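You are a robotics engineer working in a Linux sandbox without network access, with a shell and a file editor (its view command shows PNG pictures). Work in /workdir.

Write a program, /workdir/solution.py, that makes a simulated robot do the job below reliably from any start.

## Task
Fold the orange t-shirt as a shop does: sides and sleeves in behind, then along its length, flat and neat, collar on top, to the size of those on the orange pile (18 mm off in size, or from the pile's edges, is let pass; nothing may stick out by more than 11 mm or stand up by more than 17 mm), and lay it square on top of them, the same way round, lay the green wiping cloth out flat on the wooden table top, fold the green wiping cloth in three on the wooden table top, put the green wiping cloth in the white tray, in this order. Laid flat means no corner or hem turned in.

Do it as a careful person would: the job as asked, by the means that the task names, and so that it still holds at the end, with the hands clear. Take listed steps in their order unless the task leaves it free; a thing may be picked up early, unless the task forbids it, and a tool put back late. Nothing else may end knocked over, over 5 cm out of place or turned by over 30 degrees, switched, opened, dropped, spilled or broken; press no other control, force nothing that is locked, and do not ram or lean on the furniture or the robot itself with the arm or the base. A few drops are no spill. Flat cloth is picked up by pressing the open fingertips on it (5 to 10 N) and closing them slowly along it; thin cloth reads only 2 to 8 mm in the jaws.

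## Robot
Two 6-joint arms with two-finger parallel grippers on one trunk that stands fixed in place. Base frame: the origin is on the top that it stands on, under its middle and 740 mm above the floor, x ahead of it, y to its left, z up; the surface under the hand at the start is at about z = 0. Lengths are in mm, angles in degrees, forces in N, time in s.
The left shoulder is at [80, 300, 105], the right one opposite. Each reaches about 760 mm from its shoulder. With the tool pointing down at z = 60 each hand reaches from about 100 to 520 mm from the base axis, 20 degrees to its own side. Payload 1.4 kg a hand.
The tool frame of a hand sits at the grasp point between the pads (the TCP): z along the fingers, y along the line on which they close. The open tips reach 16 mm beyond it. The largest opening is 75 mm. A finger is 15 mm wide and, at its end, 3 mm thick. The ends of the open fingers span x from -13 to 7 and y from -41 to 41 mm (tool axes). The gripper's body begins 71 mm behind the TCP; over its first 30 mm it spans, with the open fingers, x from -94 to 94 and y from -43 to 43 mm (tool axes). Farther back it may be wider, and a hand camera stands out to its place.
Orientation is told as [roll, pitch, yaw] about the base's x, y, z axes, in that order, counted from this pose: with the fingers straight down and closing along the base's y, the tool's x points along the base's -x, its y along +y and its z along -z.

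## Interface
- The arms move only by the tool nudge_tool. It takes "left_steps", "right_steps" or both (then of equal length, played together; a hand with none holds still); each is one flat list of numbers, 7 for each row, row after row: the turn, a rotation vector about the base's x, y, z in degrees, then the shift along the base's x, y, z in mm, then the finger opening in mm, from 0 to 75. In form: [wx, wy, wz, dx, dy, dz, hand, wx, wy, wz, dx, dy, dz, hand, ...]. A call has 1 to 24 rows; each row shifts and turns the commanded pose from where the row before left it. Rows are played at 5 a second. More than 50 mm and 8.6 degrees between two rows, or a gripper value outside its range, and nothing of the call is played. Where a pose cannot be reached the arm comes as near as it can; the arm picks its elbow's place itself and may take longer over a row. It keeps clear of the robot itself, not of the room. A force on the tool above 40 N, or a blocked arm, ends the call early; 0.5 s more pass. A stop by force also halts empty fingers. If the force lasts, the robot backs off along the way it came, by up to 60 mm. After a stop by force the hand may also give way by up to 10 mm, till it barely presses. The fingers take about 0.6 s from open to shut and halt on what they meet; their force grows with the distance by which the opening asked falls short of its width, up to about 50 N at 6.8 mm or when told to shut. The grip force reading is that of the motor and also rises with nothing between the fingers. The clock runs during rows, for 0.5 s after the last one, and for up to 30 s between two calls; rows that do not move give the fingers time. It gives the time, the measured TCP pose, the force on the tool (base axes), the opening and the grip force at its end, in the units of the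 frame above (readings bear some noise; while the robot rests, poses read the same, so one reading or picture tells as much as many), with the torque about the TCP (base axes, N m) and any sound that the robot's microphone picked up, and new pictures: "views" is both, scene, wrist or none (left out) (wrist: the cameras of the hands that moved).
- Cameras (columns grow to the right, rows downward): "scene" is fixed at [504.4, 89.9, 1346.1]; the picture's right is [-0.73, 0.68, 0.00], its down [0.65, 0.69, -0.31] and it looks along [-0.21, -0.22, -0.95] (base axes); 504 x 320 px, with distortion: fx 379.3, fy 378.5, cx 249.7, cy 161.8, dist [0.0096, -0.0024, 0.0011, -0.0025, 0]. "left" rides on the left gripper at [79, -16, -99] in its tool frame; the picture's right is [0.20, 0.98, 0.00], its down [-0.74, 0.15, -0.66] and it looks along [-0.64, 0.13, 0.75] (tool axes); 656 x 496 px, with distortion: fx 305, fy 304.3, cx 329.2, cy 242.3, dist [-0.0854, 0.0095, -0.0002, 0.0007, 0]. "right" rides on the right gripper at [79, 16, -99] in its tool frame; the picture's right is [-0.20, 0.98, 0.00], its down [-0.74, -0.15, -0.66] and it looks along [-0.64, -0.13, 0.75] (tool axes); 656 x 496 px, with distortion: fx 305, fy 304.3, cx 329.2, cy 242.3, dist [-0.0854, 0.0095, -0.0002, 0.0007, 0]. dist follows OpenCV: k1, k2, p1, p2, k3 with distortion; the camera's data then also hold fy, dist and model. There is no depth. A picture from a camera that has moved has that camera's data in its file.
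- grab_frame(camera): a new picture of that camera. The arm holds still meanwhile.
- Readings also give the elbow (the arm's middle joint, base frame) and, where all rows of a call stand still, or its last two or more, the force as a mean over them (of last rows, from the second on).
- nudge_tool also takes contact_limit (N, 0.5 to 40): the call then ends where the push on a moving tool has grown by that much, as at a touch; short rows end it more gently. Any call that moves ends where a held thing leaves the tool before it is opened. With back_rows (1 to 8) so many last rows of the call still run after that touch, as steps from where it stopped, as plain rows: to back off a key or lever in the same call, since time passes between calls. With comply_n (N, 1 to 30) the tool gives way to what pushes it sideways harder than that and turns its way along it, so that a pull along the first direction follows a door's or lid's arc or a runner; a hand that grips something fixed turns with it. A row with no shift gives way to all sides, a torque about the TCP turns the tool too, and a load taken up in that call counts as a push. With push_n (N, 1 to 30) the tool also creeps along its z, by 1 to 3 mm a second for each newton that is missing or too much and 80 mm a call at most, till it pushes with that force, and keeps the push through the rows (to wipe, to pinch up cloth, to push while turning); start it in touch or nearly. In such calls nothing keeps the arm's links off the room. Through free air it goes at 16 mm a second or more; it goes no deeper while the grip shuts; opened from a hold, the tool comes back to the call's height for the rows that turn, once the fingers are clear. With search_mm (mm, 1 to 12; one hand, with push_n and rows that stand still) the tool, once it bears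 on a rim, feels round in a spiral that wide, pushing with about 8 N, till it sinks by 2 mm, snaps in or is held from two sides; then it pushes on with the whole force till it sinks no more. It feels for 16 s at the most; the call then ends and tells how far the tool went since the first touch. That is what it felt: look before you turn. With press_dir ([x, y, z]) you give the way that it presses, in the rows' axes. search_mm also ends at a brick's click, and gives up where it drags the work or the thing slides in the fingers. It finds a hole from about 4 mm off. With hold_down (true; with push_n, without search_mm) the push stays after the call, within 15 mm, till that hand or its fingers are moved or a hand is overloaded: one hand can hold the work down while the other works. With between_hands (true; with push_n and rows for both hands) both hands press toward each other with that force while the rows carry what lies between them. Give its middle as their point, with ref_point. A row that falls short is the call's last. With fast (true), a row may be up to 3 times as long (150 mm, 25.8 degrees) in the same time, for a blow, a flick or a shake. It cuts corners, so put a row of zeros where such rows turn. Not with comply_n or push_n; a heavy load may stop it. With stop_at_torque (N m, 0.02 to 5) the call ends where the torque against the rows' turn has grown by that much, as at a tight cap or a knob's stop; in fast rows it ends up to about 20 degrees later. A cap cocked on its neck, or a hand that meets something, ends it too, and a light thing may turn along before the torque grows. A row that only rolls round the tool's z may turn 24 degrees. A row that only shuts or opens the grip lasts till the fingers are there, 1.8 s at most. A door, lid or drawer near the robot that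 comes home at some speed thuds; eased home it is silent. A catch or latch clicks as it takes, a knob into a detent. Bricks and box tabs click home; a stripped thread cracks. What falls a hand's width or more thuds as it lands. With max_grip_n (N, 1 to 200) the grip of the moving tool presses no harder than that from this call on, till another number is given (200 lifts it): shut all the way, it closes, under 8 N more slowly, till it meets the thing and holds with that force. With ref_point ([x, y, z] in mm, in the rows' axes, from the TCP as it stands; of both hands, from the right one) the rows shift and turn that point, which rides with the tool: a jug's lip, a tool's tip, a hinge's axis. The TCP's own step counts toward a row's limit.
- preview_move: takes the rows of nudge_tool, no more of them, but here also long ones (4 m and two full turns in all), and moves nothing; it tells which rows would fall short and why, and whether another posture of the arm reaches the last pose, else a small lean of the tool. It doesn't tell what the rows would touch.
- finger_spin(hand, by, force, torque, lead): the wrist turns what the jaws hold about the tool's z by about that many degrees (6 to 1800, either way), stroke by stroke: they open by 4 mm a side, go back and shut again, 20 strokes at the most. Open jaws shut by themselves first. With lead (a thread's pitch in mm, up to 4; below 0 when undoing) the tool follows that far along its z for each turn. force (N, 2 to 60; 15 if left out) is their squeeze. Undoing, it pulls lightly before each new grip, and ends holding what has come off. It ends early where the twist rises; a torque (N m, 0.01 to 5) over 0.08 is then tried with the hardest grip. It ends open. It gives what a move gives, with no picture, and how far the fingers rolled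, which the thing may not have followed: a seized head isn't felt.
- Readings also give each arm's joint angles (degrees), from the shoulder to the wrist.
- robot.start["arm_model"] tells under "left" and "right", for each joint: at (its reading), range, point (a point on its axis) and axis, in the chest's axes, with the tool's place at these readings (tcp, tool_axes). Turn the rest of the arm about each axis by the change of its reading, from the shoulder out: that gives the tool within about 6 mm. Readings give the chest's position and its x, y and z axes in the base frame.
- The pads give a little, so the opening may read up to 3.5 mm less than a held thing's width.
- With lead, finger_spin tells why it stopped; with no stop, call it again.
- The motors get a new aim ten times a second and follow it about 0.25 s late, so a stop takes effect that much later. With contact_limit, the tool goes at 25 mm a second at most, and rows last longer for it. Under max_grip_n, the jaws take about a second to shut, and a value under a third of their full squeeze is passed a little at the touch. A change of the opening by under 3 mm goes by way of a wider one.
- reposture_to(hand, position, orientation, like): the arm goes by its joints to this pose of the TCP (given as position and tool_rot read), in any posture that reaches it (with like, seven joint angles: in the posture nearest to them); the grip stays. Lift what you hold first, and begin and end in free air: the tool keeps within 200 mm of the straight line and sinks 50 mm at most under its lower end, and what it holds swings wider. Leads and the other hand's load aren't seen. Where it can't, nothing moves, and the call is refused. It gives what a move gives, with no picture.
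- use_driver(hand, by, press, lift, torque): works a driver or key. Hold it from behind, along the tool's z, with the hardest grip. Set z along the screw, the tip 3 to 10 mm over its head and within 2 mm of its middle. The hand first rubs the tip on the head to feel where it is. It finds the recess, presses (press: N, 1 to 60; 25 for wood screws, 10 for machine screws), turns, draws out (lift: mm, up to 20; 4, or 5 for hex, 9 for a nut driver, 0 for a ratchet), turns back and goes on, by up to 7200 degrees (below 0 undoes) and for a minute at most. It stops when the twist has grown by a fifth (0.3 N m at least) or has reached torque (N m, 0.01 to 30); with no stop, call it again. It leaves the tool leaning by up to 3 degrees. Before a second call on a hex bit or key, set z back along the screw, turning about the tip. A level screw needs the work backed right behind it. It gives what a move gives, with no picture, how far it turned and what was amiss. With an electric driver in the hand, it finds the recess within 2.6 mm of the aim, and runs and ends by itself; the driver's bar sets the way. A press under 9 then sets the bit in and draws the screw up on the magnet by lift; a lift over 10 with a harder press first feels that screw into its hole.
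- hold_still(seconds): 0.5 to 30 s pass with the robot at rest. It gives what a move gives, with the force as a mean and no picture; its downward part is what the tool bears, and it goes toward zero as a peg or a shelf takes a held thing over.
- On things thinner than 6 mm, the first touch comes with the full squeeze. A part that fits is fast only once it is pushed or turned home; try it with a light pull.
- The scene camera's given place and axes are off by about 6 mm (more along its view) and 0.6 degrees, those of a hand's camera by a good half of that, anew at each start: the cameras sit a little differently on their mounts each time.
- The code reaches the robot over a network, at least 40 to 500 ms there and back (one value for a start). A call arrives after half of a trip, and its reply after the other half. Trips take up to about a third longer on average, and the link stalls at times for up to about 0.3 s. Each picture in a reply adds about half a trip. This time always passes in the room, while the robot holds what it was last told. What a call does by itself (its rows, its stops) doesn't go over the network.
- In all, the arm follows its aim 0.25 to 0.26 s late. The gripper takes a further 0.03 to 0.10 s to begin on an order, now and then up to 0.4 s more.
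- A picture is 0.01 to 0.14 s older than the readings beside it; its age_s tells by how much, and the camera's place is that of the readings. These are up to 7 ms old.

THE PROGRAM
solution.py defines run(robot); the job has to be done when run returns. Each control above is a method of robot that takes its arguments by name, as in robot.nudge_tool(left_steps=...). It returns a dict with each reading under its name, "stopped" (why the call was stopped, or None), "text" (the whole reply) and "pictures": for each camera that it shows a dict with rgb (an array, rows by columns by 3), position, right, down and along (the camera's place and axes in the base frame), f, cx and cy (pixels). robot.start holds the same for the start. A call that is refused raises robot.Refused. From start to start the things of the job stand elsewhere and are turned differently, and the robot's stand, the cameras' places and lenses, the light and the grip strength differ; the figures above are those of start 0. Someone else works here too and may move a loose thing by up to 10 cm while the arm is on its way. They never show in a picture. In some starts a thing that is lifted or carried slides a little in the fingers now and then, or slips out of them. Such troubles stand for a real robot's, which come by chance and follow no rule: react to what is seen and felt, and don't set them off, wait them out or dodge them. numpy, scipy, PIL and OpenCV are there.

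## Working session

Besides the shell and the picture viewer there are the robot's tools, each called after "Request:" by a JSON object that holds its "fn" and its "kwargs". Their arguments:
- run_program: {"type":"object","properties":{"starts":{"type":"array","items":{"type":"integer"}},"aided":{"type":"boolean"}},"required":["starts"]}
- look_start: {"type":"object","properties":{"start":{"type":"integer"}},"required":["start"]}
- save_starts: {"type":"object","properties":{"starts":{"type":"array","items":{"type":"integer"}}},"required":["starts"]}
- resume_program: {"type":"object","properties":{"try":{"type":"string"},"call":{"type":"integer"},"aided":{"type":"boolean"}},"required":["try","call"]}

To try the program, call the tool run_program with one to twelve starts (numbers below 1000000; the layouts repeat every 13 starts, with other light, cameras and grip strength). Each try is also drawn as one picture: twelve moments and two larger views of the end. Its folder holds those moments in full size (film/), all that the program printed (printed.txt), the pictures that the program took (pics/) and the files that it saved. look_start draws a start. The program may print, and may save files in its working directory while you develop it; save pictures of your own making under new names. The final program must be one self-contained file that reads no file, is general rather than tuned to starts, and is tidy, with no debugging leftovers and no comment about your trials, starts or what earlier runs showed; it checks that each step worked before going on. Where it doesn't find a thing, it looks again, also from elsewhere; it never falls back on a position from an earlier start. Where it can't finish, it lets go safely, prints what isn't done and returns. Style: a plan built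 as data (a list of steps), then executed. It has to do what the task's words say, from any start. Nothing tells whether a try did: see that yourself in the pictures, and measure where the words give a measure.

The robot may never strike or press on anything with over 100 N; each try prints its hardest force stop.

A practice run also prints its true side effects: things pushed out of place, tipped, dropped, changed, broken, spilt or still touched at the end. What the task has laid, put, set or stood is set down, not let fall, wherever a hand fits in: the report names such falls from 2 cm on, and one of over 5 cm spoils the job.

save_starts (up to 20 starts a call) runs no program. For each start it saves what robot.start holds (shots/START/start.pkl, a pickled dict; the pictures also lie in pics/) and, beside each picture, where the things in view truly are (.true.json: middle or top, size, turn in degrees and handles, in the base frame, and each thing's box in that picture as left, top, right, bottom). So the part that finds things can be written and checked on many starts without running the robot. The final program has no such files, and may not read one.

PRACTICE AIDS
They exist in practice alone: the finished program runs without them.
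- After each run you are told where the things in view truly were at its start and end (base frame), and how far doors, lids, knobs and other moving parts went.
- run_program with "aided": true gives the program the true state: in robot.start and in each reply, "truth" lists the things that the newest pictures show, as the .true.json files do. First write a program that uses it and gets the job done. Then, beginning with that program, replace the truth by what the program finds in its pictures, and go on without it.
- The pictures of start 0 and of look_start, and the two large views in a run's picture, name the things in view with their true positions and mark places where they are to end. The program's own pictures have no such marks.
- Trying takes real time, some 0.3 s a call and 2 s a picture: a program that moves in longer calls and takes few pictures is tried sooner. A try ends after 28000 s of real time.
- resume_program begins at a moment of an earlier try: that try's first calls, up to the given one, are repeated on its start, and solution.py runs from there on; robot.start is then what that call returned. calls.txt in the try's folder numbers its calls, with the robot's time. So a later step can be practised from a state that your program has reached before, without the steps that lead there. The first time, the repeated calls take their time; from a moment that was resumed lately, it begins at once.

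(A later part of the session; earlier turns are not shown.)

```bash
cd /workdir; cat src/d_see.py src/e_hand.py
```

```text
# ------------------------------------------------------------------ seeing

TABLE = Grid((-80, 820), (-820, 480), 2.0)
CLOTH_Z = 3.0
FINGER = [(x, y, z) for z, xs, ys in ((16, (4, -10), (0, 3)), (-55, (16, -42), (0, 26)), (-72, (16, -42), (0, 26)))
          for x in xs for y in ys]
GRIPPER_BODY = [(x, y, z) for x in (-40, 15) for y in (-52, 52) for z in (-72, -100)]


class Picture(Camera):
    """A camera's picture with its colours sorted: a score above zero means cloth of that colour."""

    def __init__(self, picture):
        super().__init__(picture)
        smooth = cv2.GaussianBlur(self.rgb.astype(np.float32), (0, 0), 0.6)
        logs = np.log(smooth + 6)
        self.bright = smooth.max(axis=2)
        self.red, self.yellow = logs[..., 0] - logs[..., 1], logs[..., 1] - logs[..., 2]
        warm = self.red[(self.bright > 70) & (self.yellow > 0.2) & (self.red > 0.05)]
        split = 0.38
        for _ in range(4):
            low, high = warm[warm < split], warm[warm >= split]
            if min(len(low), len(high)) > 500:
                split = float(np.clip((np.median(low) + np.median(high)) / 2, 0.32, 0.44))
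        self.score = {"orange": np.minimum(self.red - split, self.yellow - 0.25), "green": -0.2 - self.red}
        self.wood = (self.red > -0.2) & (self.red < split) & (self.yellow > 0.1) & (self.bright > 55)
        self.hidden = np.zeros(self.wood.shape, np.uint8)

    def hide_gripper(self, pose):
        """Marks what the fingers and the gripper's body cover in a hand camera's picture."""
        parts = [[(x, sign * (pose.opening / 2 + y), z) for x, y, z in FINGER] for sign in (1, -1)] + [GRIPPER_BODY]
        for part in parts:
            pixels = self.project(pose.tcp + np.array(part) @ pose.tool.T)
            cv2.fillConvexPoly(self.hidden, cv2.convexHull(pixels[pixels[:, 0] > -5000].astype(np.int32)), 1)
        self.hidden = cv2.dilate(self.hidden, disc(14))

    def patches(self, colour, level, least_area):
        """The areas of that colour on the table map, largest first."""
        mask = (TABLE.draw(self, self.score[colour], level) > 0).astype(np.uint8)
        labels, _ = ndimage.label(cv2.morphologyEx(mask, cv2.MORPH_OPEN, disc(1)))
        areas = np.bincount(labels.ravel())[1:] * TABLE.cell ** 2
        return [Patch(labels == k + 1, colour, level) for k in np.argsort(-areas) if areas[k] >= least_area]

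    def edge_pixels(self, colour):
        """Pixels where cloth of that colour borders on bare wood."""
        cloth = cv2.morphologyEx((self.score[colour] > 0).astype(np.uint8), cv2.MORPH_OPEN, disc(2))
        wood = cv2.morphologyEx(self.wood.astype(np.uint8), cv2.MORPH_OPEN, disc(2))
        dark = cv2.dilate((self.bright < 40).astype(np.uint8), disc(5))
        rim = (cloth > cv2.erode(cloth, disc(1))) & (cv2.dilate(wood, disc(3)) > 0) & (dark == 0) & (self.hidden == 0)
        rows, cols = np.nonzero(rim)
        return np.column_stack([cols, rows]).astype(float)


def disc(radius):
    return cv2.getStructuringElement(cv2.MORPH_ELLIPSE, (2 * radius + 1, 2 * radius + 1))


class Patch:
    """A connected area on the table map."""

    pose = doubt = np.zeros(0)

    def __init__(self, mask, colour, level, grid=TABLE):
        self.mask, self.colour, self.level, self.grid = ndimage.binary_fill_holes(mask), colour, level, grid
        rows, cols = np.nonzero(self.mask)
        self.points = grid.to_base(np.column_stack([cols, rows]))
        self.area = len(rows) * grid.cell ** 2
        self.centre = self.points.mean(axis=0)
        inside = self.mask.astype(np.uint8)
        contour = max(cv2.findContours(inside, cv2.RETR_EXTERNAL, cv2.CHAIN_APPROX_NONE)[0], key=len)
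        self.outline = grid.to_base(contour[:, 0])
        inner, outer = (cv2.distanceTransform(m, cv2.DIST_L2, cv2.DIST_MASK_PRECISE) for m in (inside, 1 - inside))
        self.field = cv2.GaussianBlur(np.where(self.mask, 0.5 - inner, outer - 0.5).astype(float), (0, 0), 1.0) * grid.cell

    def distance(self, xy, eye=None, pose=None):
        """How far points lie outside the patch; below zero inside."""
        cells = self.grid.to_cells(np.reshape(xy, (-1, 2)))
        return ndimage.map_coordinates(self.field, [cells[:, 1], cells[:, 0]], order=1, mode="nearest")


class Frame:
    """A place and a heading on the table: u runs along the heading, v to its left."""

    def __init__(self, origin, heading):
        self.origin, self.heading = np.array(origin, float), wrap(heading)
        self.axes = np.array([along(heading), along(heading + 90)])

    def local(self, xy):
        return (np.asarray(xy) - self.origin) @ self.axes.T

    def place(self, u, v):
        return self.origin + np.array([u, v]) @ self.axes


def fit_line(points):
    """Offset and slope of v over u through the points, heeding outliers little."""
    u, v = np.asarray(points, float).T
    weights = np.ones(len(u))
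    for _ in range(6):
        slope, offset = np.polyfit(u, v, 1, w=weights)
        weights = 1 / np.sqrt(1 + ((v - offset - slope * u) / 3) ** 2)
    return offset, slope


def box_frame(patch, heading):
    """The middle and axis of a roughly oblong patch, within 45 degrees of `heading`, its length and its width."""
    centre, _, angle = cv2.minAreaRect(patch.outline.astype(np.float32))
    frame = Frame(centre, heading + wrap(angle - heading, 90))
    for _ in range(2):
        local = frame.local(patch.outline)
        low, high = local[:, 0].min(), local[:, 0].max()
        inset = min(35, (high - low) / 4)
        sides = local[(local[:, 0] > low + inset) & (local[:, 0] < high - inset)]
        left, right = fit_line(sides[sides[:, 1] > 0]), fit_line(sides[sides[:, 1] < 0])
        frame = Frame(frame.place((low + high) / 2, (left[0] + right[0]) / 2),
                      frame.heading + math.degrees((left[1] + right[1]) / 2))
    return frame, np.ptp(frame.local(patch.outline)[:, 0]), left[0] - right[0]


class Block:
    """An upright prism on the table whose outline is known and whose pose (x, y, heading) is sought."""

    doubt = np.array([25.0, 25.0, 8.0])

    def __init__(self, colour, half_outline, foot, level):
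        half = np.array(half_outline, float)
        self.colour, self.foot, self.level = colour, foot, level
        self.shape, self.pose = np.vstack([half, half[::-1] * [1, -1]]), None
        self.length, self.width = np.ptp(self.shape, axis=0)

    @property
    def frame(self):
        return Frame(self.pose[:2], self.pose[2])

    def distance(self, xy, eye, pose):
        """How far points on the top's level lie outside the prism as it looks from the eye."""
        frame = Frame(pose[:2], pose[2])
        eye_xy = frame.local(eye[:2])
        foot = eye_xy + (self.shape - eye_xy) * (eye[2] - self.level) / (eye[2] - self.foot)
        sides = spatial.ConvexHull(np.vstack([self.shape, foot])).equations
        return (frame.local(xy) @ sides[:, :2].T + sides[:, 2]).max(axis=1)

    def search(self, inside, outside, headings):
        """Takes the pose that best agrees with two masks of the table map; gives the share of it that was seen."""
        evidence = (inside.astype(np.float32) - outside)[::2, ::2]
        reach = int(np.linalg.norm(self.shape, axis=1).max() / (2 * TABLE.cell)) + 10
        best = -math.inf
        for heading in headings:
            cells = reach - (self.shape @ Frame((0, 0), heading).axes)[:, ::-1] / (2 * TABLE.cell)
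            body = cv2.fillPoly(np.zeros((2 * reach + 1,) * 2, np.uint8), [np.round(cells).astype(np.int32)], 1)
            ring = cv2.dilate(body, disc(4)) - body
            votes = cv2.filter2D(evidence, -1, body - 0.5 * ring.astype(np.float32), borderType=cv2.BORDER_CONSTANT)
            row, col = np.unravel_index(np.argmax(votes), votes.shape)
            if votes[row, col] / body.sum() > best:
                best, self.pose = votes[row, col] / body.sum(), np.array([*TABLE.to_base([2 * col, 2 * row]), heading])
        return best


class Sighting:
    """The edges of one colour in a picture, as rays from a camera whose pose is only roughly known.

    Its error is a shift and a turn about `pivot`. The shift takes a hand's readings to the map.
    """

    def __init__(self, picture, colour, pivot=None, shift=(0, 0), spread=0.0):
        pixels = picture.edge_pixels(colour)
        self.rays = picture.rays(pixels) if len(pixels) else np.zeros((0, 3))
        self.position, self.spread, self.fit = picture.position, spread, 0.0
        self.pivot = picture.position if pivot is None else pivot
        self.error = np.array([*shift, 0, 0, 0, 0], float)
        self.doubt = np.full(6, 1e-3) if pivot is None else np.array([spread, spread, 5, 2.5, 2.5, 2.0])

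    @property
    def shift(self):
        return self.error[:2]

    def cast(self, level, error=None, chosen=slice(None)):
        """Where the rays meet a level, and the eye that they come from."""
        error = self.error if error is None else error
        spin = Rotation.from_rotvec(error[3:], degrees=True).as_matrix()
        eye, rays = self.pivot + error[:3] + spin @ (self.position - self.pivot), self.rays[chosen] @ spin.T
        return (eye + rays * ((level - eye[2]) / np.minimum(rays[:, 2:], -0.05)))[:, :2], eye


def align(thing, sightings):
    """Fits sightings to a patch or a block; a block's pose is fitted with them. Sets each one's share that fits."""
    parts = []
    for sighting in sightings:
        points, eye = sighting.cast(thing.level)
        if len(points) >= 30:
            by_hand = sighting.spread > 0
            far = np.linalg.norm(points - sighting.pivot[:2], axis=1) * by_hand
            gate = 25 + 1.5 * sighting.spread + 0.1 * far
            chosen = np.nonzero((far < 330) & (np.abs(thing.distance(points, eye, thing.pose)) < gate))[0]
            if len(chosen) >= 30:
                chosen = chosen[::max(1, len(chosen) // 300)]
                parts.append((sighting, chosen, 1.5 + far[chosen] / 100 + 1.5 * (not by_hand)))
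    if not parts:
        return

    def gaps(values, k):
        sighting, chosen, noise = parts[k]
        return thing.distance(*sighting.cast(thing.level, values[6 * k:6 * k + 6], chosen), values[6 * len(parts):]) / noise

    def misfit(values, reach):
        every = [gaps(values, k) for k in range(len(parts))]
        softened = [math.sqrt(40 / len(e)) * np.sign(e) * reach * np.sqrt(np.log1p((e / reach) ** 2)) for e in every]
        return np.concatenate(softened + [(values - prior) / doubt])

    values = prior = np.concatenate([part[0].error for part in parts] + [thing.pose])
    doubt = np.concatenate([part[0].doubt for part in parts] + [thing.doubt])
    for reach in (8.0, 3.0, 1.5):
        values = optimize.least_squares(misfit, values, x_scale=doubt, max_nfev=20, args=(reach,)).x
    for k, (sighting, _, _) in enumerate(parts):
        sighting.error, sighting.fit = values[6 * k:6 * k + 6], float(np.mean(np.abs(gaps(values, k)) < 2))
    thing.pose = values[6 * len(parts):]


def shirt_frame(patch):
    """The mirror axis of a spread shirt, from the top of its shoulders toward its hem, and its misfit."""
    outline = patch.outline[::3]

    def misfit(v):
        frame = Frame(patch.centre + v[1] * along(v[0] + 90), v[0])
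        return patch.distance(frame.origin + (frame.local(outline) * [1, -1]) @ frame.axes)

    start = min(np.arange(0, 180, 3.0), key=lambda heading: np.abs(misfit([heading, 0])).mean())
    fit = optimize.least_squares(misfit, [start, 0.0], loss="soft_l1", f_scale=3).x
    frame = Frame(patch.centre + fit[1] * along(fit[0] + 90), fit[0])
    local = frame.local(patch.outline)
    if local[np.argmax(np.abs(local[:, 1])), 0] > 0:
        frame = Frame(frame.origin, frame.heading + 180)
    top = frame.local(patch.outline)[:, 0].min()
    return Frame(frame.place(top, 0), frame.heading), float(np.abs(misfit(fit)).mean())


def cuff_of(patch, frame, sign):
    """The outer tip and the lower corner of the sleeve on the side `sign` of the frame."""
    local = frame.local(patch.outline) * [1, sign]
    length = local[:, 0].max()
    body = np.median(local[(local[:, 0] > 0.6 * length) & (local[:, 0] < 0.9 * length) & (local[:, 1] > 0), 1])
    sleeve = local[local[:, 1] > body + 20]
    tip, corner = sleeve[np.argmax(sleeve[:, 1])], sleeve[np.argmax(sleeve @ [1, 0.4])]
    return frame.place(*(tip * [1, sign])), frame.place(*(corner * [1, sign]))


# ---------------------------------------------------------------- handling

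HOVER = 42.0
HELD = 0.6


class Setback(Exception):
    """A step did not work out; it may be tried again."""


def check(condition, otherwise):
    if not condition:
        raise Setback(otherwise)


def on_edge(xy, normal):
    """Finds the edge that faces `normal` near a point."""
    frame = Frame(xy, normal)

    def locate(points):
        local = frame.local(points)
        near = local[(np.abs(local[:, 1]) < 14) & (np.abs(local[:, 0]) < 30), 0]
        return frame.place(np.median(near), 0) if len(near) >= 5 else None
    return locate


def by_corner(xy, normal, toward, back):
    """Finds the point of that edge that lies `back` short of the corner in the direction `toward`."""
    def locate(points):
        edge = on_edge(xy, normal)(points)
        end = None if edge is None else on_edge(edge - 20 * along(normal) + back * along(toward), toward)(points)
        return edge if end is None else edge + ((end - edge) @ along(toward) - back) * along(toward)
    return locate


def at_tip(xy, normal):
    """Finds the outermost point toward `normal` near a point."""
    def locate(points):
        near = points[np.linalg.norm(points - xy, axis=1) < 35]
        reach = near @ along(normal)
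        return near[reach > reach.max() - 2].mean(axis=0) if len(near) >= 12 else None
    return locate


class Grip:
    """A pinch: one finger starts on the table outside the edge, and the jaws meet `bite` inside it."""

    def __init__(self, edge, normal, bite, heading, locate=None, lean=None, inward=None, roll=0.0, span=None):
        self.edge, self.normal, self.bite, self.heading = np.array(edge), normal, bite, heading
        self.locate, self.lean = locate or on_edge(edge, normal), lean
        self.inward = -along(normal) if inward is None else along(inward)
        self.roll, self.span = roll, span or bite + 8
        self.pose = self.shift = None

    @property
    def jaws(self):
        """Where the jaws meet, on the map."""
        return self.edge + self.bite * self.inward


def sight(rig, side, colour):
    tip = rig.read(side).tip
    return Sighting(rig.look(side), colour, tip, *rig.offsets.at(side, tip))


def learn(rig, side, sighting):
    log("reg", side, sighting.pivot, "pred", rig.offsets.at(side, sighting.pivot)[0], sighting.error, round(sighting.fit, 2))  #dev
    if sighting.fit > 0.6:
        rig.offsets.add(side, sighting.pivot[:2] + sighting.shift, sighting.shift)


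def carry(rig, paths, **options):
    """Moves hands that hold cloth."""
    stop = rig.move(paths, **options)
    show(rig, "carry", paths)  #dev
    check(stop is None, stop)


def pinching_tool(arm, grip):
    """The tool's axes for a grip: within reach, and with the outer finger no higher than the inner one."""
    roll = -grip.roll * np.sign(along(grip.heading + 90) @ along(grip.normal))
    if grip.lean is not None:
        return tool_axes(grip.heading, grip.lean, roll)
    low, high = (at_height(grip.jaws - grip.shift, z) for z in (5, HOVER + 15))
    tool = arm.eased(high, arm.eased(low, tool_axes(grip.heading, 0, roll)))
    if tool[2, 1] * np.sign(tool[:2, 1] @ along(grip.normal)) < 0.03:
        return tool
    return tool_axes(grip.heading, max(arm.easy_lean(tip, grip.heading, roll, most=46) for tip in (low, high)), roll)


def pinch(rig, patch, grips, force=5.0):
    """Takes hold of a cloth's edge with one hand or both, and leaves in each grip the pose that holds it."""
    for side, grip in grips.items():
        grip.shift = rig.offsets.at(side, grip.jaws)[0]
    tools = {side: pinching_tool(rig.arms[side], grip) for side, grip in grips.items()}

    def pose(side, shut, height=0.0):
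        grip, tool = grips[side], tools[side]
        outer = tool[:, 1] * np.sign(tool[:2, 1] @ along(grip.normal))
        xy = grip.jaws - grip.shift + (0 if shut else grip.bite + 8) * unit(outer[:2])
        opening = 0 if shut else grip.span
        return Pose(at_height(xy, rig.contact(side, xy) + height) - outer * opening / 2, tool, opening)

    stop = rig.travel({side: pose(side, False, HOVER) for side in grips})
    show(rig, "above", grips)  #dev
    check(stop is None, stop)
    for side, grip in grips.items():
        sighting = sight(rig, side, patch.colour)
        align(patch, [sighting])
        learn(rig, side, sighting)
        edge = grip.locate(sighting.cast(patch.level)[0])
        log("edge", side, grip.edge, edge)  #dev
        check(edge is not None or sighting.fit > 0.6, "the cloth is not where it was seen")
        grip.edge, grip.shift = grip.edge if edge is None else edge, sighting.shift
    rig.move({side: [pose(side, False, 26), pose(side, False, 14)] for side in grips})
    lag = {side: np.clip(rig.read(side).tip - rig.aim[side].tip, -12, 12) * [1, 1, 0] for side in grips}
    show(rig, "low", grips)  #dev
    rig.move({side: [pose(side, False).shifted(-lag[side]), rig.pressing(side, pose(side, False).shifted(-lag[side]), 0.8 * force)]
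              for side in grips})
    show(rig, "press", grips); [wrist(rig, s, "press") for s in grips]  #dev
    rig.move({side: [rig.pressing(side, pose(side, True).shifted(-lag[side]), force)] for side in grips}, grip_speed=35, speed=60)
    show(rig, "shut", grips); [wrist(rig, s, "shut") for s in grips]  #dev
    for side, grip in grips.items():
        grip.pose = pose(side, True)
    rig.move({side: [grip.pose.shifted(8 * UP)] for side, grip in grips.items()})
    show(rig, "held", grips)  #dev
    if min(rig.read(side).opening for side in grips) < HELD:
        let_go(rig, {side: grip.normal for side, grip in grips.items()})
        raise Setback("the fingers shut on nothing")


def let_go(rig, ways, opening=22.0, slide=30.0):
    """Opens each hand and draws it away from the cloth, first level toward the heading given, then up."""
    def path(side):
        start, way = rig.aim[side], at_height(along(ways[side]), 0)
        rise = abs(start.tool[2, 1]) * opening / 2
        return [start.shifted(way + rise * UP, opening), start.shifted(slide * way + (rise + 2) * UP, opening),
                start.shifted((slide + 6) * way + 55 * UP, opening)]

    if rig.move({side: path(side) for side in ways}, grip_speed=60, speed=120):
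        rig.move({side: path(side) for side in ways}, grip_speed=60, speed=120)
    show(rig, "free", ways)  #dev


def settle(rig, goals, speed=80.0):
    """Corrects the hands once for what their readings lag behind the goals, sideways."""
    lag = {side: np.clip(rig.read(side).tip - goal.tip, -15, 15) * [1, 1, 0] for side, goal in goals.items()}
    if max(np.linalg.norm(v) for v in lag.values()) > 3:
        carry(rig, {side: [rig.aim[side].shifted(-lag[side])] for side in goals}, speed=speed)


def ease(t):
    return (1 - math.cos(math.pi * t)) / 2
```

```bash
cd /workdir; cat src/f_shirt.py src/g_green.py
```

```text
# --------------------------------------------------------------- the shirt

PILE_OUTLINE = ((122, 88), (100, 96), (50, 103), (-10, 107), (-75, 108), (-102, 98), (-120, 84))
STRIP_Z, PACKET_Z = 9.0, 13.0
HANDED = {"left": 1, "right": -1}


class Job:
    """What is known so far about the things on the table."""

    def __init__(self):
        self.pile = Block("orange", PILE_OUTLINE, 6.0, 33.0)
        self.pile_top = 41.0
        self.shirt_at = self.axis = self.green = None


def find_shirt(rig, job, level):
    rig.park()
    picture = rig.look("scene")
    report(rig, picture, "orange t-shirt", level)  #dev
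    found = picture.patches("orange", level, 3000)
    large = [patch for patch in found if patch.area > 25000]
    check(large, "the shirt is not in sight")
    shirt = large[0] if job.shirt_at is None else min(large, key=lambda patch: np.linalg.norm(patch.centre - job.shirt_at))
    job.shirt_at = shirt.centre
    find_pile(job, picture, shirt)
    return shirt


def find_pile(job, picture, shirt):
    pile = job.pile
    others = [patch.mask for patch in picture.patches("orange", pile.level, 3000) if shirt.distance(patch.centre)[0] > 0]
    check(others, "the pile is not in sight")
    inside = np.any(others, axis=0)
    wood = TABLE.draw(picture, picture.wood.astype(np.uint8), pile.level, cv2.INTER_NEAREST) > 0
    pile.search(inside, wood & ~inside, np.arange(-42, 43, 3))
    align(pile, [Sighting(picture, "orange")])


def side_of(patch, frame, u, sign):
    """How far the patch reaches from the frame's axis at u, on the side `sign`."""
    local = frame.local(patch.outline)
    return (local[np.abs(local[:, 0] - u) < 8, 1] * sign).max(initial=0)


def fold_edge(rig, line, sign):
    """Offset and slope of a side fold's edge from its line, outward; None if the arm hides too much of it."""
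    picture = rig.look("scene")
    local = line.local(picture.on_level(picture.edge_pixels("orange"), STRIP_Z)) * [1, sign]
    local = local[(local[:, 0] > 60) & (local[:, 0] < 470) & (np.abs(local[:, 1] - 8) < 38)]
    if len(local) < 18 or np.ptp(local[:, 0]) < 160:
        return None
    offset, slope = fit_line(local)
    return offset + 2, slope


def fold_side(rig, job, sign, half=98.0, roll=45.0, drop=9.0):
    """Takes a sleeve by its cuff and lays it over in a low arc, which draws the body's side along."""
    shirt = find_shirt(rig, job, CLOTH_Z)
    if job.axis is None or sign > 0:
        job.axis = shirt_frame(shirt)[0]
    axis, side, short = job.axis, "right", 18.0
    tip, corner = cuff_of(shirt, axis, sign)
    normal = heading_of(corner - tip) + 90 * sign
    grip = Grip((tip + corner) / 2, normal, 28, min(wrap(normal + 90), wrap(normal - 90), key=abs))
    pinch(rig, shirt, {side: grip}, 6.0)

    line = Frame(axis.place(0, sign * half), axis.heading)
    u, v = line.local(grip.jaws)
    start, z = grip.pose.tip[:2], grip.pose.tip[2]
    end, inward = rig.offsets.to_arm(side, line.place(u, -v + sign * short)), -sign * line.axes[1]
    heading = wrap(2 * line.heading - grip.heading)
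    carry(rig, {side: [rig.pose(side, start + (end - start) * ease(t), z + 10 + 6 * t + 0.38 * abs(v) * math.sin(math.pi * t),
                                grip.heading + wrap(heading - grip.heading) * ease(t), 0, roll=sign * roll * min(1, 1.5 * ease(t)))
                       for t in np.linspace(0.1, 1, 10)]})
    for gain in (0.8, 1.0):
        edge = fold_edge(rig, line, sign)
        log("fold edge", edge)  #dev
        if edge is None:
            end = end + inward * short * (gain < 1)
            break
        offset, slope = edge
        end = end + inward * max(2 * gain * (offset + slope * u), -4) - line.axes[0] * 1.6 * slope * abs(v)
        carry(rig, {side: [rig.pose(side, end, z + (16 if gain < 1 else drop), heading, 0, roll=sign * roll)]}, speed=80)
    carry(rig, {side: [rig.pose(side, end, z + drop, heading, 0, roll=sign * roll)]}, speed=80)
    let_go(rig, {side: heading - 90 * sign}, 20, 55)
    rig.move({side: [rig.pose(side, end + [-70, 0], 60, 0, 70)]}, speed=300, grip_speed=400); wrist(rig, side, "after")  #dev


def swing_strip(rig, job):
    """Slides the hem end of the folded strip to the left, to where both hands reach both of its ends."""
    side = "right"
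    for _ in range(4):
        strip = find_shirt(rig, job, STRIP_Z)
        frame, length, width = box_frame(strip, job.axis.heading)
        job.axis = Frame(frame.place(-length / 2, 0), frame.heading)
        near = np.linalg.norm(job.axis.place(42, -width / 2 + 10) - rig.arms["right"].base[:2])
        far = np.linalg.norm(job.axis.place(length - 45, width / 2 - 10) - rig.arms["left"].base[:2])
        log("strip", job.axis.origin, round(job.axis.heading, 1), round(length), round(width), "near", round(near), "far", round(far), profile(strip, job.axis))  #dev
        if near > 182 and far < 685:
            return
        goal = strip_goal(rig, job, length, width)
        spot = (0.75 * length, width / 2 - 25)
        start, end = (rig.offsets.to_arm(side, f.place(*spot)) for f in (job.axis, goal))
        end = end + 6 * unit(end - start)
        heading = rig.arms[side].outward(start)
        poses = [rig.pose(side, xy, rig.contact(side, xy), heading + t * (goal.heading - frame.heading), 0)
                 for t in np.linspace(0, 1, 6) for xy in [start + (end - start) * t]]
        rig.travel({side: poses[0].shifted(50 * UP)})
        rig.move({side: [poses[0]] + [rig.pressing(side, pose, 5.0) for pose in poses] + [poses[-1].shifted(50 * UP)]}, speed=120)
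        job.shirt_at = goal.place(length / 2, 0)
    raise Setback("the strip does not lie within reach of both hands")


def strip_goal(rig, job, length, width):
    """The strip turned about its collar end as far as the pile lets it, up to a good reach."""
    pivot, pile = job.axis.place(0.15 * length, 0), job.pile
    for heading in np.arange(0, 24.0):
        goal = Frame(pivot - 0.15 * length * along(heading), heading)
        while np.linalg.norm(goal.place(42, -width / 2 + 10) - rig.arms["right"].base[:2]) < 200:
            goal = Frame(goal.place(3, 0), heading)
        edge = np.array([goal.place(u, width / 2) for u in np.linspace(0, length, 12)])
        gap = pile.distance(edge, at_height(pile.pose, 1000), pile.pose).min()
        if gap < 45 or np.linalg.norm(goal.place(length - 45, width / 2 - 10) - rig.arms["left"].base[:2]) < 645:
            break
    return goal


def side_grips(patch, frame, bite, back, roll=0.0, span=None):
    """A grip for each hand on the two long edges, close to the end where the frame's origin is."""
    grips = {}
    for side, sign in HANDED.items():
        normal = frame.heading + 90 * sign
        edge = frame.place(18 + back, sign * side_of(patch, frame, 18 + back, sign))
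        grips[side] = Grip(edge, normal, bite, frame.heading, by_corner(edge, normal, frame.heading + 180, back), roll=roll, span=span)
    return grips


def held_tool(side, heading, spin=0.0, tilt=0.0):
    """A hand on a side edge, turned about the upright by `spin` and leaning outward by `tilt`."""
    sign = HANDED[side]
    return turn(at_height(along(heading), 0), -sign * tilt) @ tool_axes(heading + sign * spin)


def fold_length(rig, job, height=120.0, spin=70.0, tilt=35.0, bite=22, beyond=4.0):
    """Both hands take the shoulders and lay them on the hem."""
    strip = find_shirt(rig, job, STRIP_Z)
    frame, length, _ = box_frame(strip, job.axis.heading)
    frame = Frame(frame.place(-length / 2, 0), frame.heading)
    grips = side_grips(strip, frame, bite, 22)
    pinch(rig, strip, grips)
    local = {side: frame.local(grip.jaws) for side, grip in grips.items()}
    middle = (side_of(strip, frame, length - 40, 1) - side_of(strip, frame, length - 40, -1)) / 2
    half = (local["left"][1] - local["right"][1]) / 2
    log("jaws", local, middle, half)  #dev
    ends = {side: rig.offsets.to_arm(side, frame.place(length + beyond - local[side][0], middle + sign * half))
            for side, sign in HANDED.items()}

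    def pose(side, t):
        start = grips[side].pose.tip
        z = start[2] + 10 + 16 * t + (height - 20) * max(math.sin(math.pi * t), 0) ** 0.7
        tool = held_tool(side, frame.heading, spin * min(1, 2 * t), tilt * min(1, 4 * t))
        return rig.tilted(side, start[:2] + (ends[side] - start[:2]) * ease(t), z, tool, 0)

    carry(rig, {side: [pose(side, t) for t in np.linspace(0, 1, 15)[1:]] for side in SIDES}, speed=190)
    settle(rig, {side: pose(side, 1) for side in SIDES})
    snap(rig, "land"); [wrist(rig, s, "land") for s in SIDES]; log("clear", [round(clearance(rig.read(s))) for s in SIDES])  #dev
    let_go(rig, {side: frame.heading + 45 * sign for side, sign in HANDED.items()})
    job.axis, job.shirt_at = frame, frame.place(0.75 * length, 0)


def turn_round(rig, job, bite=32, lift=10.0):
    """Tows the packet by its fold through a half circle, so that its collar end comes to face the robot."""
    packet, side = find_shirt(rig, job, PACKET_Z), "right"
    frame, length, width = box_frame(packet, job.axis.heading)
    log("packet", frame.origin, round(frame.heading, 1), round(length), round(width))  #dev
    edge = on_edge(frame.place(-length / 2, 0), frame.heading + 180)(packet.outline)
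    check(edge is not None, "the packet has no straight fold")
    grip = Grip(edge, frame.heading + 180, bite, frame.heading - 88)
    pinch(rig, packet, {side: grip})
    radius, goal, final = 170.0, np.array([385.0, -215.0]), 368.0
    axle = grip.pose.tip[:2] + radius * along(frame.heading)
    course = heading_of(goal - axle) % 360
    stations = [(axle, a) for a in np.linspace(frame.heading + 180, course, 3)]
    stations += [(axle + (goal - axle) * t, course) for t in np.linspace(0.2, 1, 5)]
    stations += [(goal, a) for a in np.linspace(course, final, 14)[1:]]
    carry(rig, {side: [rig.tilted(side, centre + radius * along(a), grip.pose.tip[2] + lift, tool_axes(a - 268), 0)
                       for centre, a in stations]}, speed=200)
    wrist(rig, side, "towed")  #dev
    let_go(rig, {side: final}, 30, 12)
    job.axis, job.shirt_at = Frame(goal, final), goal + 60 * along(final)


def stack(rig, job, bite=30, roll=0.0, span=None, tilt=30.0, back=24, spin=0.0):
    """Both hands lift the packet by its open end, hang it over the pile's far edge and lay it down toward the robot."""
    packet, pile = find_shirt(rig, job, PACKET_Z), job.pile
    frame, length, width = box_frame(packet, job.axis.heading)
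    log("packet", frame.origin, round(frame.heading, 1), round(length), round(width))  #dev
    spots = {side: pile.frame.place(-pile.length / 2 + 50, sign * 85) for side, sign in HANDED.items()}
    rig.travel({side: rig.tilted(side, rig.offsets.to_arm(side, spots[side]), job.pile_top + 75,
                                 held_tool(side, pile.pose[2], 0, 15), 70) for side in SIDES})
    sightings = {side: sight(rig, side, "orange") for side in SIDES}
    align(pile, list(sightings.values()))
    [(learn(rig, s, sightings[s]), wrist(rig, s, "pile")) for s in SIDES]; log("pile", pile.pose, [t for t in rig.reply.get("truth", []) if t["name"].startswith("folded")])  #dev
    rig.travel({side: rig.pose(side, rig.aim[side].tip[:2] + [-20, -130], 120, 0) for side in SIDES})

    start = Frame(frame.place(-length / 2, 0), frame.heading)
    grips = side_grips(packet, start, bite, back, roll, span)
    pinch(rig, packet, grips)
    local = {side: frame.local(grip.jaws) for side, grip in grips.items()}
    log("jaws", local)  #dev
    hang = length / 2 - np.mean([at[0] for at in local.values()])
    target = pile.frame

    def on_table(side, ahead, z, lean):
        return rig.tilted(side, grips[side].pose.tip[:2] + ahead * along(frame.heading), z, held_tool(side, frame.heading, 0, lean), 0)

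    def on_pile(side, ahead, z):
        xy = target.place(local[side][0] + ahead, local[side][1]) - sightings[side].shift
        lean = tilt * np.interp(ahead, (30, 150), (1, 0.3))
        return rig.tilted(side, xy, job.pile_top + z, held_tool(side, target.heading, spin, lean), 0)

    carry(rig, {side: [on_table(side, 15, 90, tilt), on_table(side, 70, 170, tilt), on_table(side, 130, hang + 15, tilt),
                       on_table(side, 130, hang + 85, tilt)] for side in SIDES}, speed=170)
    snap(rig, "hang"); [wrist(rig, s, "hang") for s in SIDES]  #dev
    far, arm = hang + 15, rig.arms["right"]
    while far > hang / 2 and arm.solve(*(lambda pose: (pose.tip, pose.tool))(on_pile("right", far, hang + 30)))[1] < 4:
        far -= 5
    log("far", round(far), "hang", round(hang))  #dev
    carry(rig, {side: [on_pile(side, far - 90, hang + 45), on_pile(side, far, hang + 35)] for side in SIDES}, speed=220)
    snap(rig, "over")  #dev
    carry(rig, {side: [on_pile(side, far - 8, hang - 5), on_pile(side, far - 22, hang - 35)]
                + [on_pile(side, (far - 22) * (1 - t), 14 + (hang - 49) * (1 - t) ** 1.6) for t in np.linspace(0.2, 1, 5)]
                for side in SIDES}, speed=150)
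    settle(rig, {side: on_pile(side, 0, 14) for side in SIDES})
    [wrist(rig, s, "laid") for s in SIDES]  #dev
    let_go(rig, {side: target.heading + 100 * sign for side, sign in HANDED.items()})
    rig.travel({s: rig.pose(s, target.place(-110, g * 130), 170, None, 70) for s, g in HANDED.items()}); [wrist(rig, s, "done") for s in SIDES]  #dev


# --------------------------------------------------------- the green cloth

CLOTH_SIDE = 300.0
MAT = Frame((360.0, -245.0), 18.0)


class Tip:
    """A convex point of an outline; `square` says from 0 to 1 how much it looks like one of the cloth's own corners."""

    def __init__(self, index, xy, normal, angle, square):
        self.index, self.xy, self.normal, self.angle, self.square = index, xy, normal, angle, square


def tips_of(patch):
    ring = ndimage.gaussian_filter1d(patch.outline, 1.2, axis=0, mode="wrap")
    run = np.r_[0, np.cumsum(np.linalg.norm(np.diff(ring, axis=0), axis=1))]

    def at(offset):
        return np.column_stack([np.interp(run + offset, run, ring[:, k], period=run[-1] + 2) for k in (0, 1)])

    def angle(a, b):
        return np.degrees(np.arccos(np.clip((a * b).sum(1) / np.linalg.norm(a, axis=1) / np.linalg.norm(b, axis=1), -1, 1)))

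    near, wide = angle(at(22) - ring, at(-22) - ring), angle(at(50) - at(10), at(-50) - at(-10))
    middle = (at(22) + at(-22)) / 2
    sharp = np.where(patch.distance(middle) < 0, near, 180)
    tips = []
    for k in np.nonzero((sharp < 145) & (sharp == ndimage.minimum_filter1d(sharp, 25, mode="wrap")))[0]:
        square = math.exp(-((wide[k] - 90) / 22) ** 2 - (max(near[k] - 106, 0) / 10) ** 2)
        tips.append(Tip(k, ring[k], heading_of(ring[k] - middle[k]), near[k], square))
    return tips


def find_green(rig, sides=SIDES):
    rig.park(sides)
    picture = rig.look("scene")
    report(rig, picture, "green wiping cloth", 4)  #dev
    found = picture.patches("green", 4.0, 5000)
    check(found, "the green cloth is not in sight")
    log("green", found[0].centre, found[0].area, [(t.xy.round().tolist(), round(t.angle), round(t.square, 2)) for t in tips_of(found[0])])  #dev
    return found[0]


def tip_grip(rig, side, tip, bite=24, prefer=None):
    """The pinch on a tip that suits the arm best, and its cost; (None, inf) if there is none."""
    arm, best, least = rig.arms[side], None, math.inf
    jaws = rig.offsets.to_arm(side, tip.xy - bite * along(tip.normal))
    radial, distance = arm.outward(jaws), np.linalg.norm(jaws - arm.base[:2])
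    for heading in radial + np.arange(-105, 106, 7.5):
        skew = abs(wrap(heading + 90 - tip.normal, 180))
        if skew > 50 or distance < 135 + 45 * max(math.cos(math.radians(heading - radial)), 0):
            continue
        for lean in np.arange(0, 45, 4.0):
            poses = [arm.solve(at_height(jaws, z), tool_axes(heading, lean)) for z in (5, HOVER + 5)]
            if all(room > 5 and abs(q[5]) < 112 for q, room in poses):
                wish = skew if prefer is None else abs(wrap(heading + 90 - prefer, 180))
                cost = wish + 0.7 * lean + 0.1 * abs(heading - radial)
                if cost < least:
                    best, least = Grip(tip.xy, tip.normal, bite, wrap(heading), at_tip(tip.xy, tip.normal), lean), cost
                break
    return best, least


def arm_gap(rig, poses):
    """The least distance between the two arms' middle lines and hand cameras."""
    clouds = []
    for side, pose in poses.items():
        arm = rig.arms[side]
        joints = arm.frames(arm.solve(pose.tip, pose.tool)[0])[0]
        chain = [joints[1], joints[2], joints[3], joints[4], pose.tip - 70 * pose.tool[:, 2], pose.tcp + pose.tool @ [70, 0, -100]]
        clouds.append(np.vstack([np.linspace(a, b, 6) for a, b in zip(chain, chain[1:])]))
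    return spatial.distance.cdist(*clouds).min()


def pair_grips(rig, a, b, **options):
    """The better way to share two tips between the hands, and its cost; (None, inf) if there is none."""
    best, least = None, math.inf
    for left, right in ((a, b), (b, a)):
        slant = wrap(heading_of(left.xy - right.xy) - 90 - MAT.heading)
        if -110 < slant < 60:
            (one, cost_one), (other, cost_other) = tip_grip(rig, "left", left, **options), tip_grip(rig, "right", right, **options)
            cost = cost_one + cost_other + abs(slant)
            if cost < least:
                grips = {"left": one, "right": other}
                poses = {side: Pose(at_height(grip.jaws, 20), tool_axes(grip.heading, grip.lean)) for side, grip in grips.items()}
                if arm_gap(rig, poses) > 125:
                    best, least = grips, cost
    return best, least


def depth_of(a, b):
    """About how far the cloth hangs below two held points."""
    return max(CLOTH_SIDE, 0.9 * math.sqrt(max(2 * CLOTH_SIDE ** 2 - np.linalg.norm(a - b) ** 2 / 4, 0)) - 30)


def lay_by_two(rig, grips, way, width, depth, left_at=None):
    """Lifts the cloth between both hands till it hangs free, then draws it out over the table toward `way` (+1 or -1)."""
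    starts = {side: rig.aim[side] for side in SIDES}
    across = starts["left"].tip[:2] - starts["right"].tip[:2]
    slant = wrap(heading_of(across) - 90 - MAT.heading)
    middle = (starts["left"].tip[:2] + starts["right"].tip[:2]) / 2
    v = (135 if left_at is None else left_at) - width / 2
    first, last = (-160, 195) if way > 0 else (200, -150)

    def poses(centre, z, share, span):
        frame = Frame(centre, MAT.heading + slant * (1 - share))
        return {side: rig.tilted(side, frame.place(0, sign * span / 2), z, tool_axes(grips[side].heading - slant * share), 0)
                for side, sign in HANDED.items()}

    top, held = rig.offsets.to_arm("right", MAT.place(first, v)), np.linalg.norm(across)
    rise = [poses(middle + (top - middle) * ease(t), 25 + (depth + 10) * min(1, 1.4 * t) ** 0.8, ease(t), held + (width - held) * t)
            for t in np.linspace(0, 1, 9)[1:]]
    carry(rig, {side: [row[side] for row in rise] for side in SIDES}, speed=300)
    snap(rig, "hang"); [wrist(rig, s, "hang") for s in SIDES]  #dev
    floor = max(rig.contact(side, MAT.place(last, v + sign * width / 2)) for side, sign in HANDED.items()) + 6
    fall = [poses(top + (last - first) * t * MAT.axes[0], floor + (depth + 15 - floor) * (1 - t) ** 1.25, 1, width)
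            for t in np.linspace(0, 1, 11)[1:]]
    carry(rig, {side: [row[side] for row in fall] for side in SIDES}, speed=260)
    [wrist(rig, s, "laid") for s in SIDES]  #dev
    let_go(rig, {side: MAT.heading + 90 - way * (90 - 40 * sign) for side, sign in HANDED.items()})


def open_by_one(rig, cloth):
    """One hand hangs the cloth from a tip and trails it over the table; the other then takes a tip at its side."""
    choices = [(tip, *tip_grip(rig, "right", tip)) for tip in tips_of(cloth)]
    choices = [choice for choice in choices if choice[1] is not None]
    check(choices, "no tip of the green cloth is within reach")
    tip, grip, _ = min(choices, key=lambda c: c[0].angle - 0.25 * np.linalg.norm(c[0].xy - cloth.centre) + 0.1 * c[2])
    log("tip", tip.xy)  #dev
    pinch(rig, cloth, {"right": grip})
    length = math.sqrt(2) * CLOTH_SIDE
    first, last = np.array([300.0, -20.0]), np.array([320.0, -455.0])
    rig.move({"right": [rig.pose("right", grip.pose.tip[:2], 120, grip.heading, 0)]}, speed=300)
    stop = rig.travel({"right": rig.pose("right", (grip.pose.tip[:2] + [380, -250]) / 2 + [40, 0], length - 60, None, 0)})
    stop = stop or rig.travel({"right": rig.pose("right", first + [30, -40], length + 5, None, 0)})
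    check(stop is None, stop)
    carry(rig, {"right": [rig.pose("right", first + (last - first) * t + [30 * (1 - t), -40 * (1 - t)], 16 + (length - 11) * (1 - t) ** 1.2, None, 0)
                          for t in np.linspace(0, 1, 9)[1:]]}, speed=300)
    kite = find_green(rig, ["left"])
    head = rig.read("right").tip[:2] + rig.offsets.at("right", last)[0]
    frame = Frame(head, heading_of(kite.outline[np.argmax(np.linalg.norm(kite.outline - head, axis=1))] - head))
    tips = [tip for tip in tips_of(kite) if 200 < np.linalg.norm(tip.xy - head) < 365]
    choices = [(tip, *tip_grip(rig, "left", tip)) for tip in tips]
    choices = [choice for choice in choices if choice[1] is not None]
    if not choices:
        let_go(rig, {"right": -90})
        return
    tip, other, _ = max(choices, key=lambda c: abs(frame.local(c[0].xy)[1]) + 40 * c[0].square
                        - 0.4 * abs(np.linalg.norm(c[0].xy - head) - CLOTH_SIDE + 20) - 0.3 * c[0].angle)
    log("side tip", tip.xy, np.linalg.norm(tip.xy - head))  #dev
    pinch(rig, kite, {"left": other})
    grip.heading = rig.arms["right"].outward(last)
    width = np.linalg.norm(other.jaws - head)
    lay_by_two(rig, {"left": other, "right": grip}, 1, width + 5, CLOTH_SIDE + 10, 110)


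def best_pair(rig, cloth):
    """The two tips that most likely end one free edge, as grips; None if no pair is promising."""
    tips, best, most = tips_of(cloth), None, 0.0
    for k, a in enumerate(tips):
        for b in tips[:k]:
            span = np.linalg.norm(a.xy - b.xy)
            if not 0.6 * CLOTH_SIDE < span < 1.12 * CLOTH_SIDE:
                continue
            line = Frame(a.xy, heading_of(b.xy - a.xy))
            offsets = line.local(cloth.outline)[:, 1]
            overhang = min(offsets.max(), -offsets.min())
            worth = a.square + b.square + math.exp(-((span - CLOTH_SIDE + 10) / 35) ** 2) + 0.5 - overhang / 60
            if worth > most:
                grips, cost = pair_grips(rig, a, b)
                if worth - cost / 500 > most:
                    best, most = grips, worth - cost / 500
    log("pair", best and [g.edge for g in best.values()], round(most, 2))  #dev
    return best


def lies_flat(cloth):
    frame, length, width = box_frame(cloth, MAT.heading)
    corners = np.array([frame.place(u * length / 2, v * width / 2) for u in (-1, 1) for v in (-1, 1)])
    log("flat?", round(length), round(width), round(cloth.area / CLOTH_SIDE ** 2, 3), cloth.distance(corners))  #dev
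    return cloth.area > 0.93 * CLOTH_SIDE ** 2 and sum(tip.square > 0.5 for tip in tips_of(cloth)) == 4


def lay_flat(rig, job, rounds=6):
    for _ in range(rounds):
        cloth = find_green(rig)
        if cloth.area > 0.8 * CLOTH_SIDE ** 2 and lies_flat(cloth):
            return
        grips = best_pair(rig, cloth) if cloth.area > 0.45 * CLOTH_SIDE ** 2 else None
        try:
            if grips is None:
                open_by_one(rig, cloth)
            else:
                pinch(rig, cloth, grips)
                a, b = grips["left"].jaws, grips["right"].jaws
                way = -np.sign(Frame(b, heading_of(a - b) - 90).local(cloth.centre)[0])
                span = np.linalg.norm(a - b)
                lay_by_two(rig, grips, way, span + 4, CLOTH_SIDE - 10, span / 2)
        except Setback as trouble:
            log("SETBACK", trouble)  #dev
            put_down(rig)
    raise Setback("the green cloth does not lie flat")


def put_down(rig):
    """Lowers whatever the hands hold to the table and lets go."""
    holding = [side for side in SIDES if rig.aim[side].opening < 5 and rig.read(side).opening > HELD]
    if holding:
        rig.move({side: [rig.tilted(side, rig.aim[side].tip[:2], 20, rig.aim[side].tool)] for side in holding})
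        let_go(rig, {side: 90 * HANDED[side] for side in holding})
    low = [side for side in SIDES if rig.aim[side].tip[2] < 60]
    if low:
        rig.move({side: [rig.aim[side].shifted((65 - rig.aim[side].tip[2]) * UP, 22)] for side in low})
```

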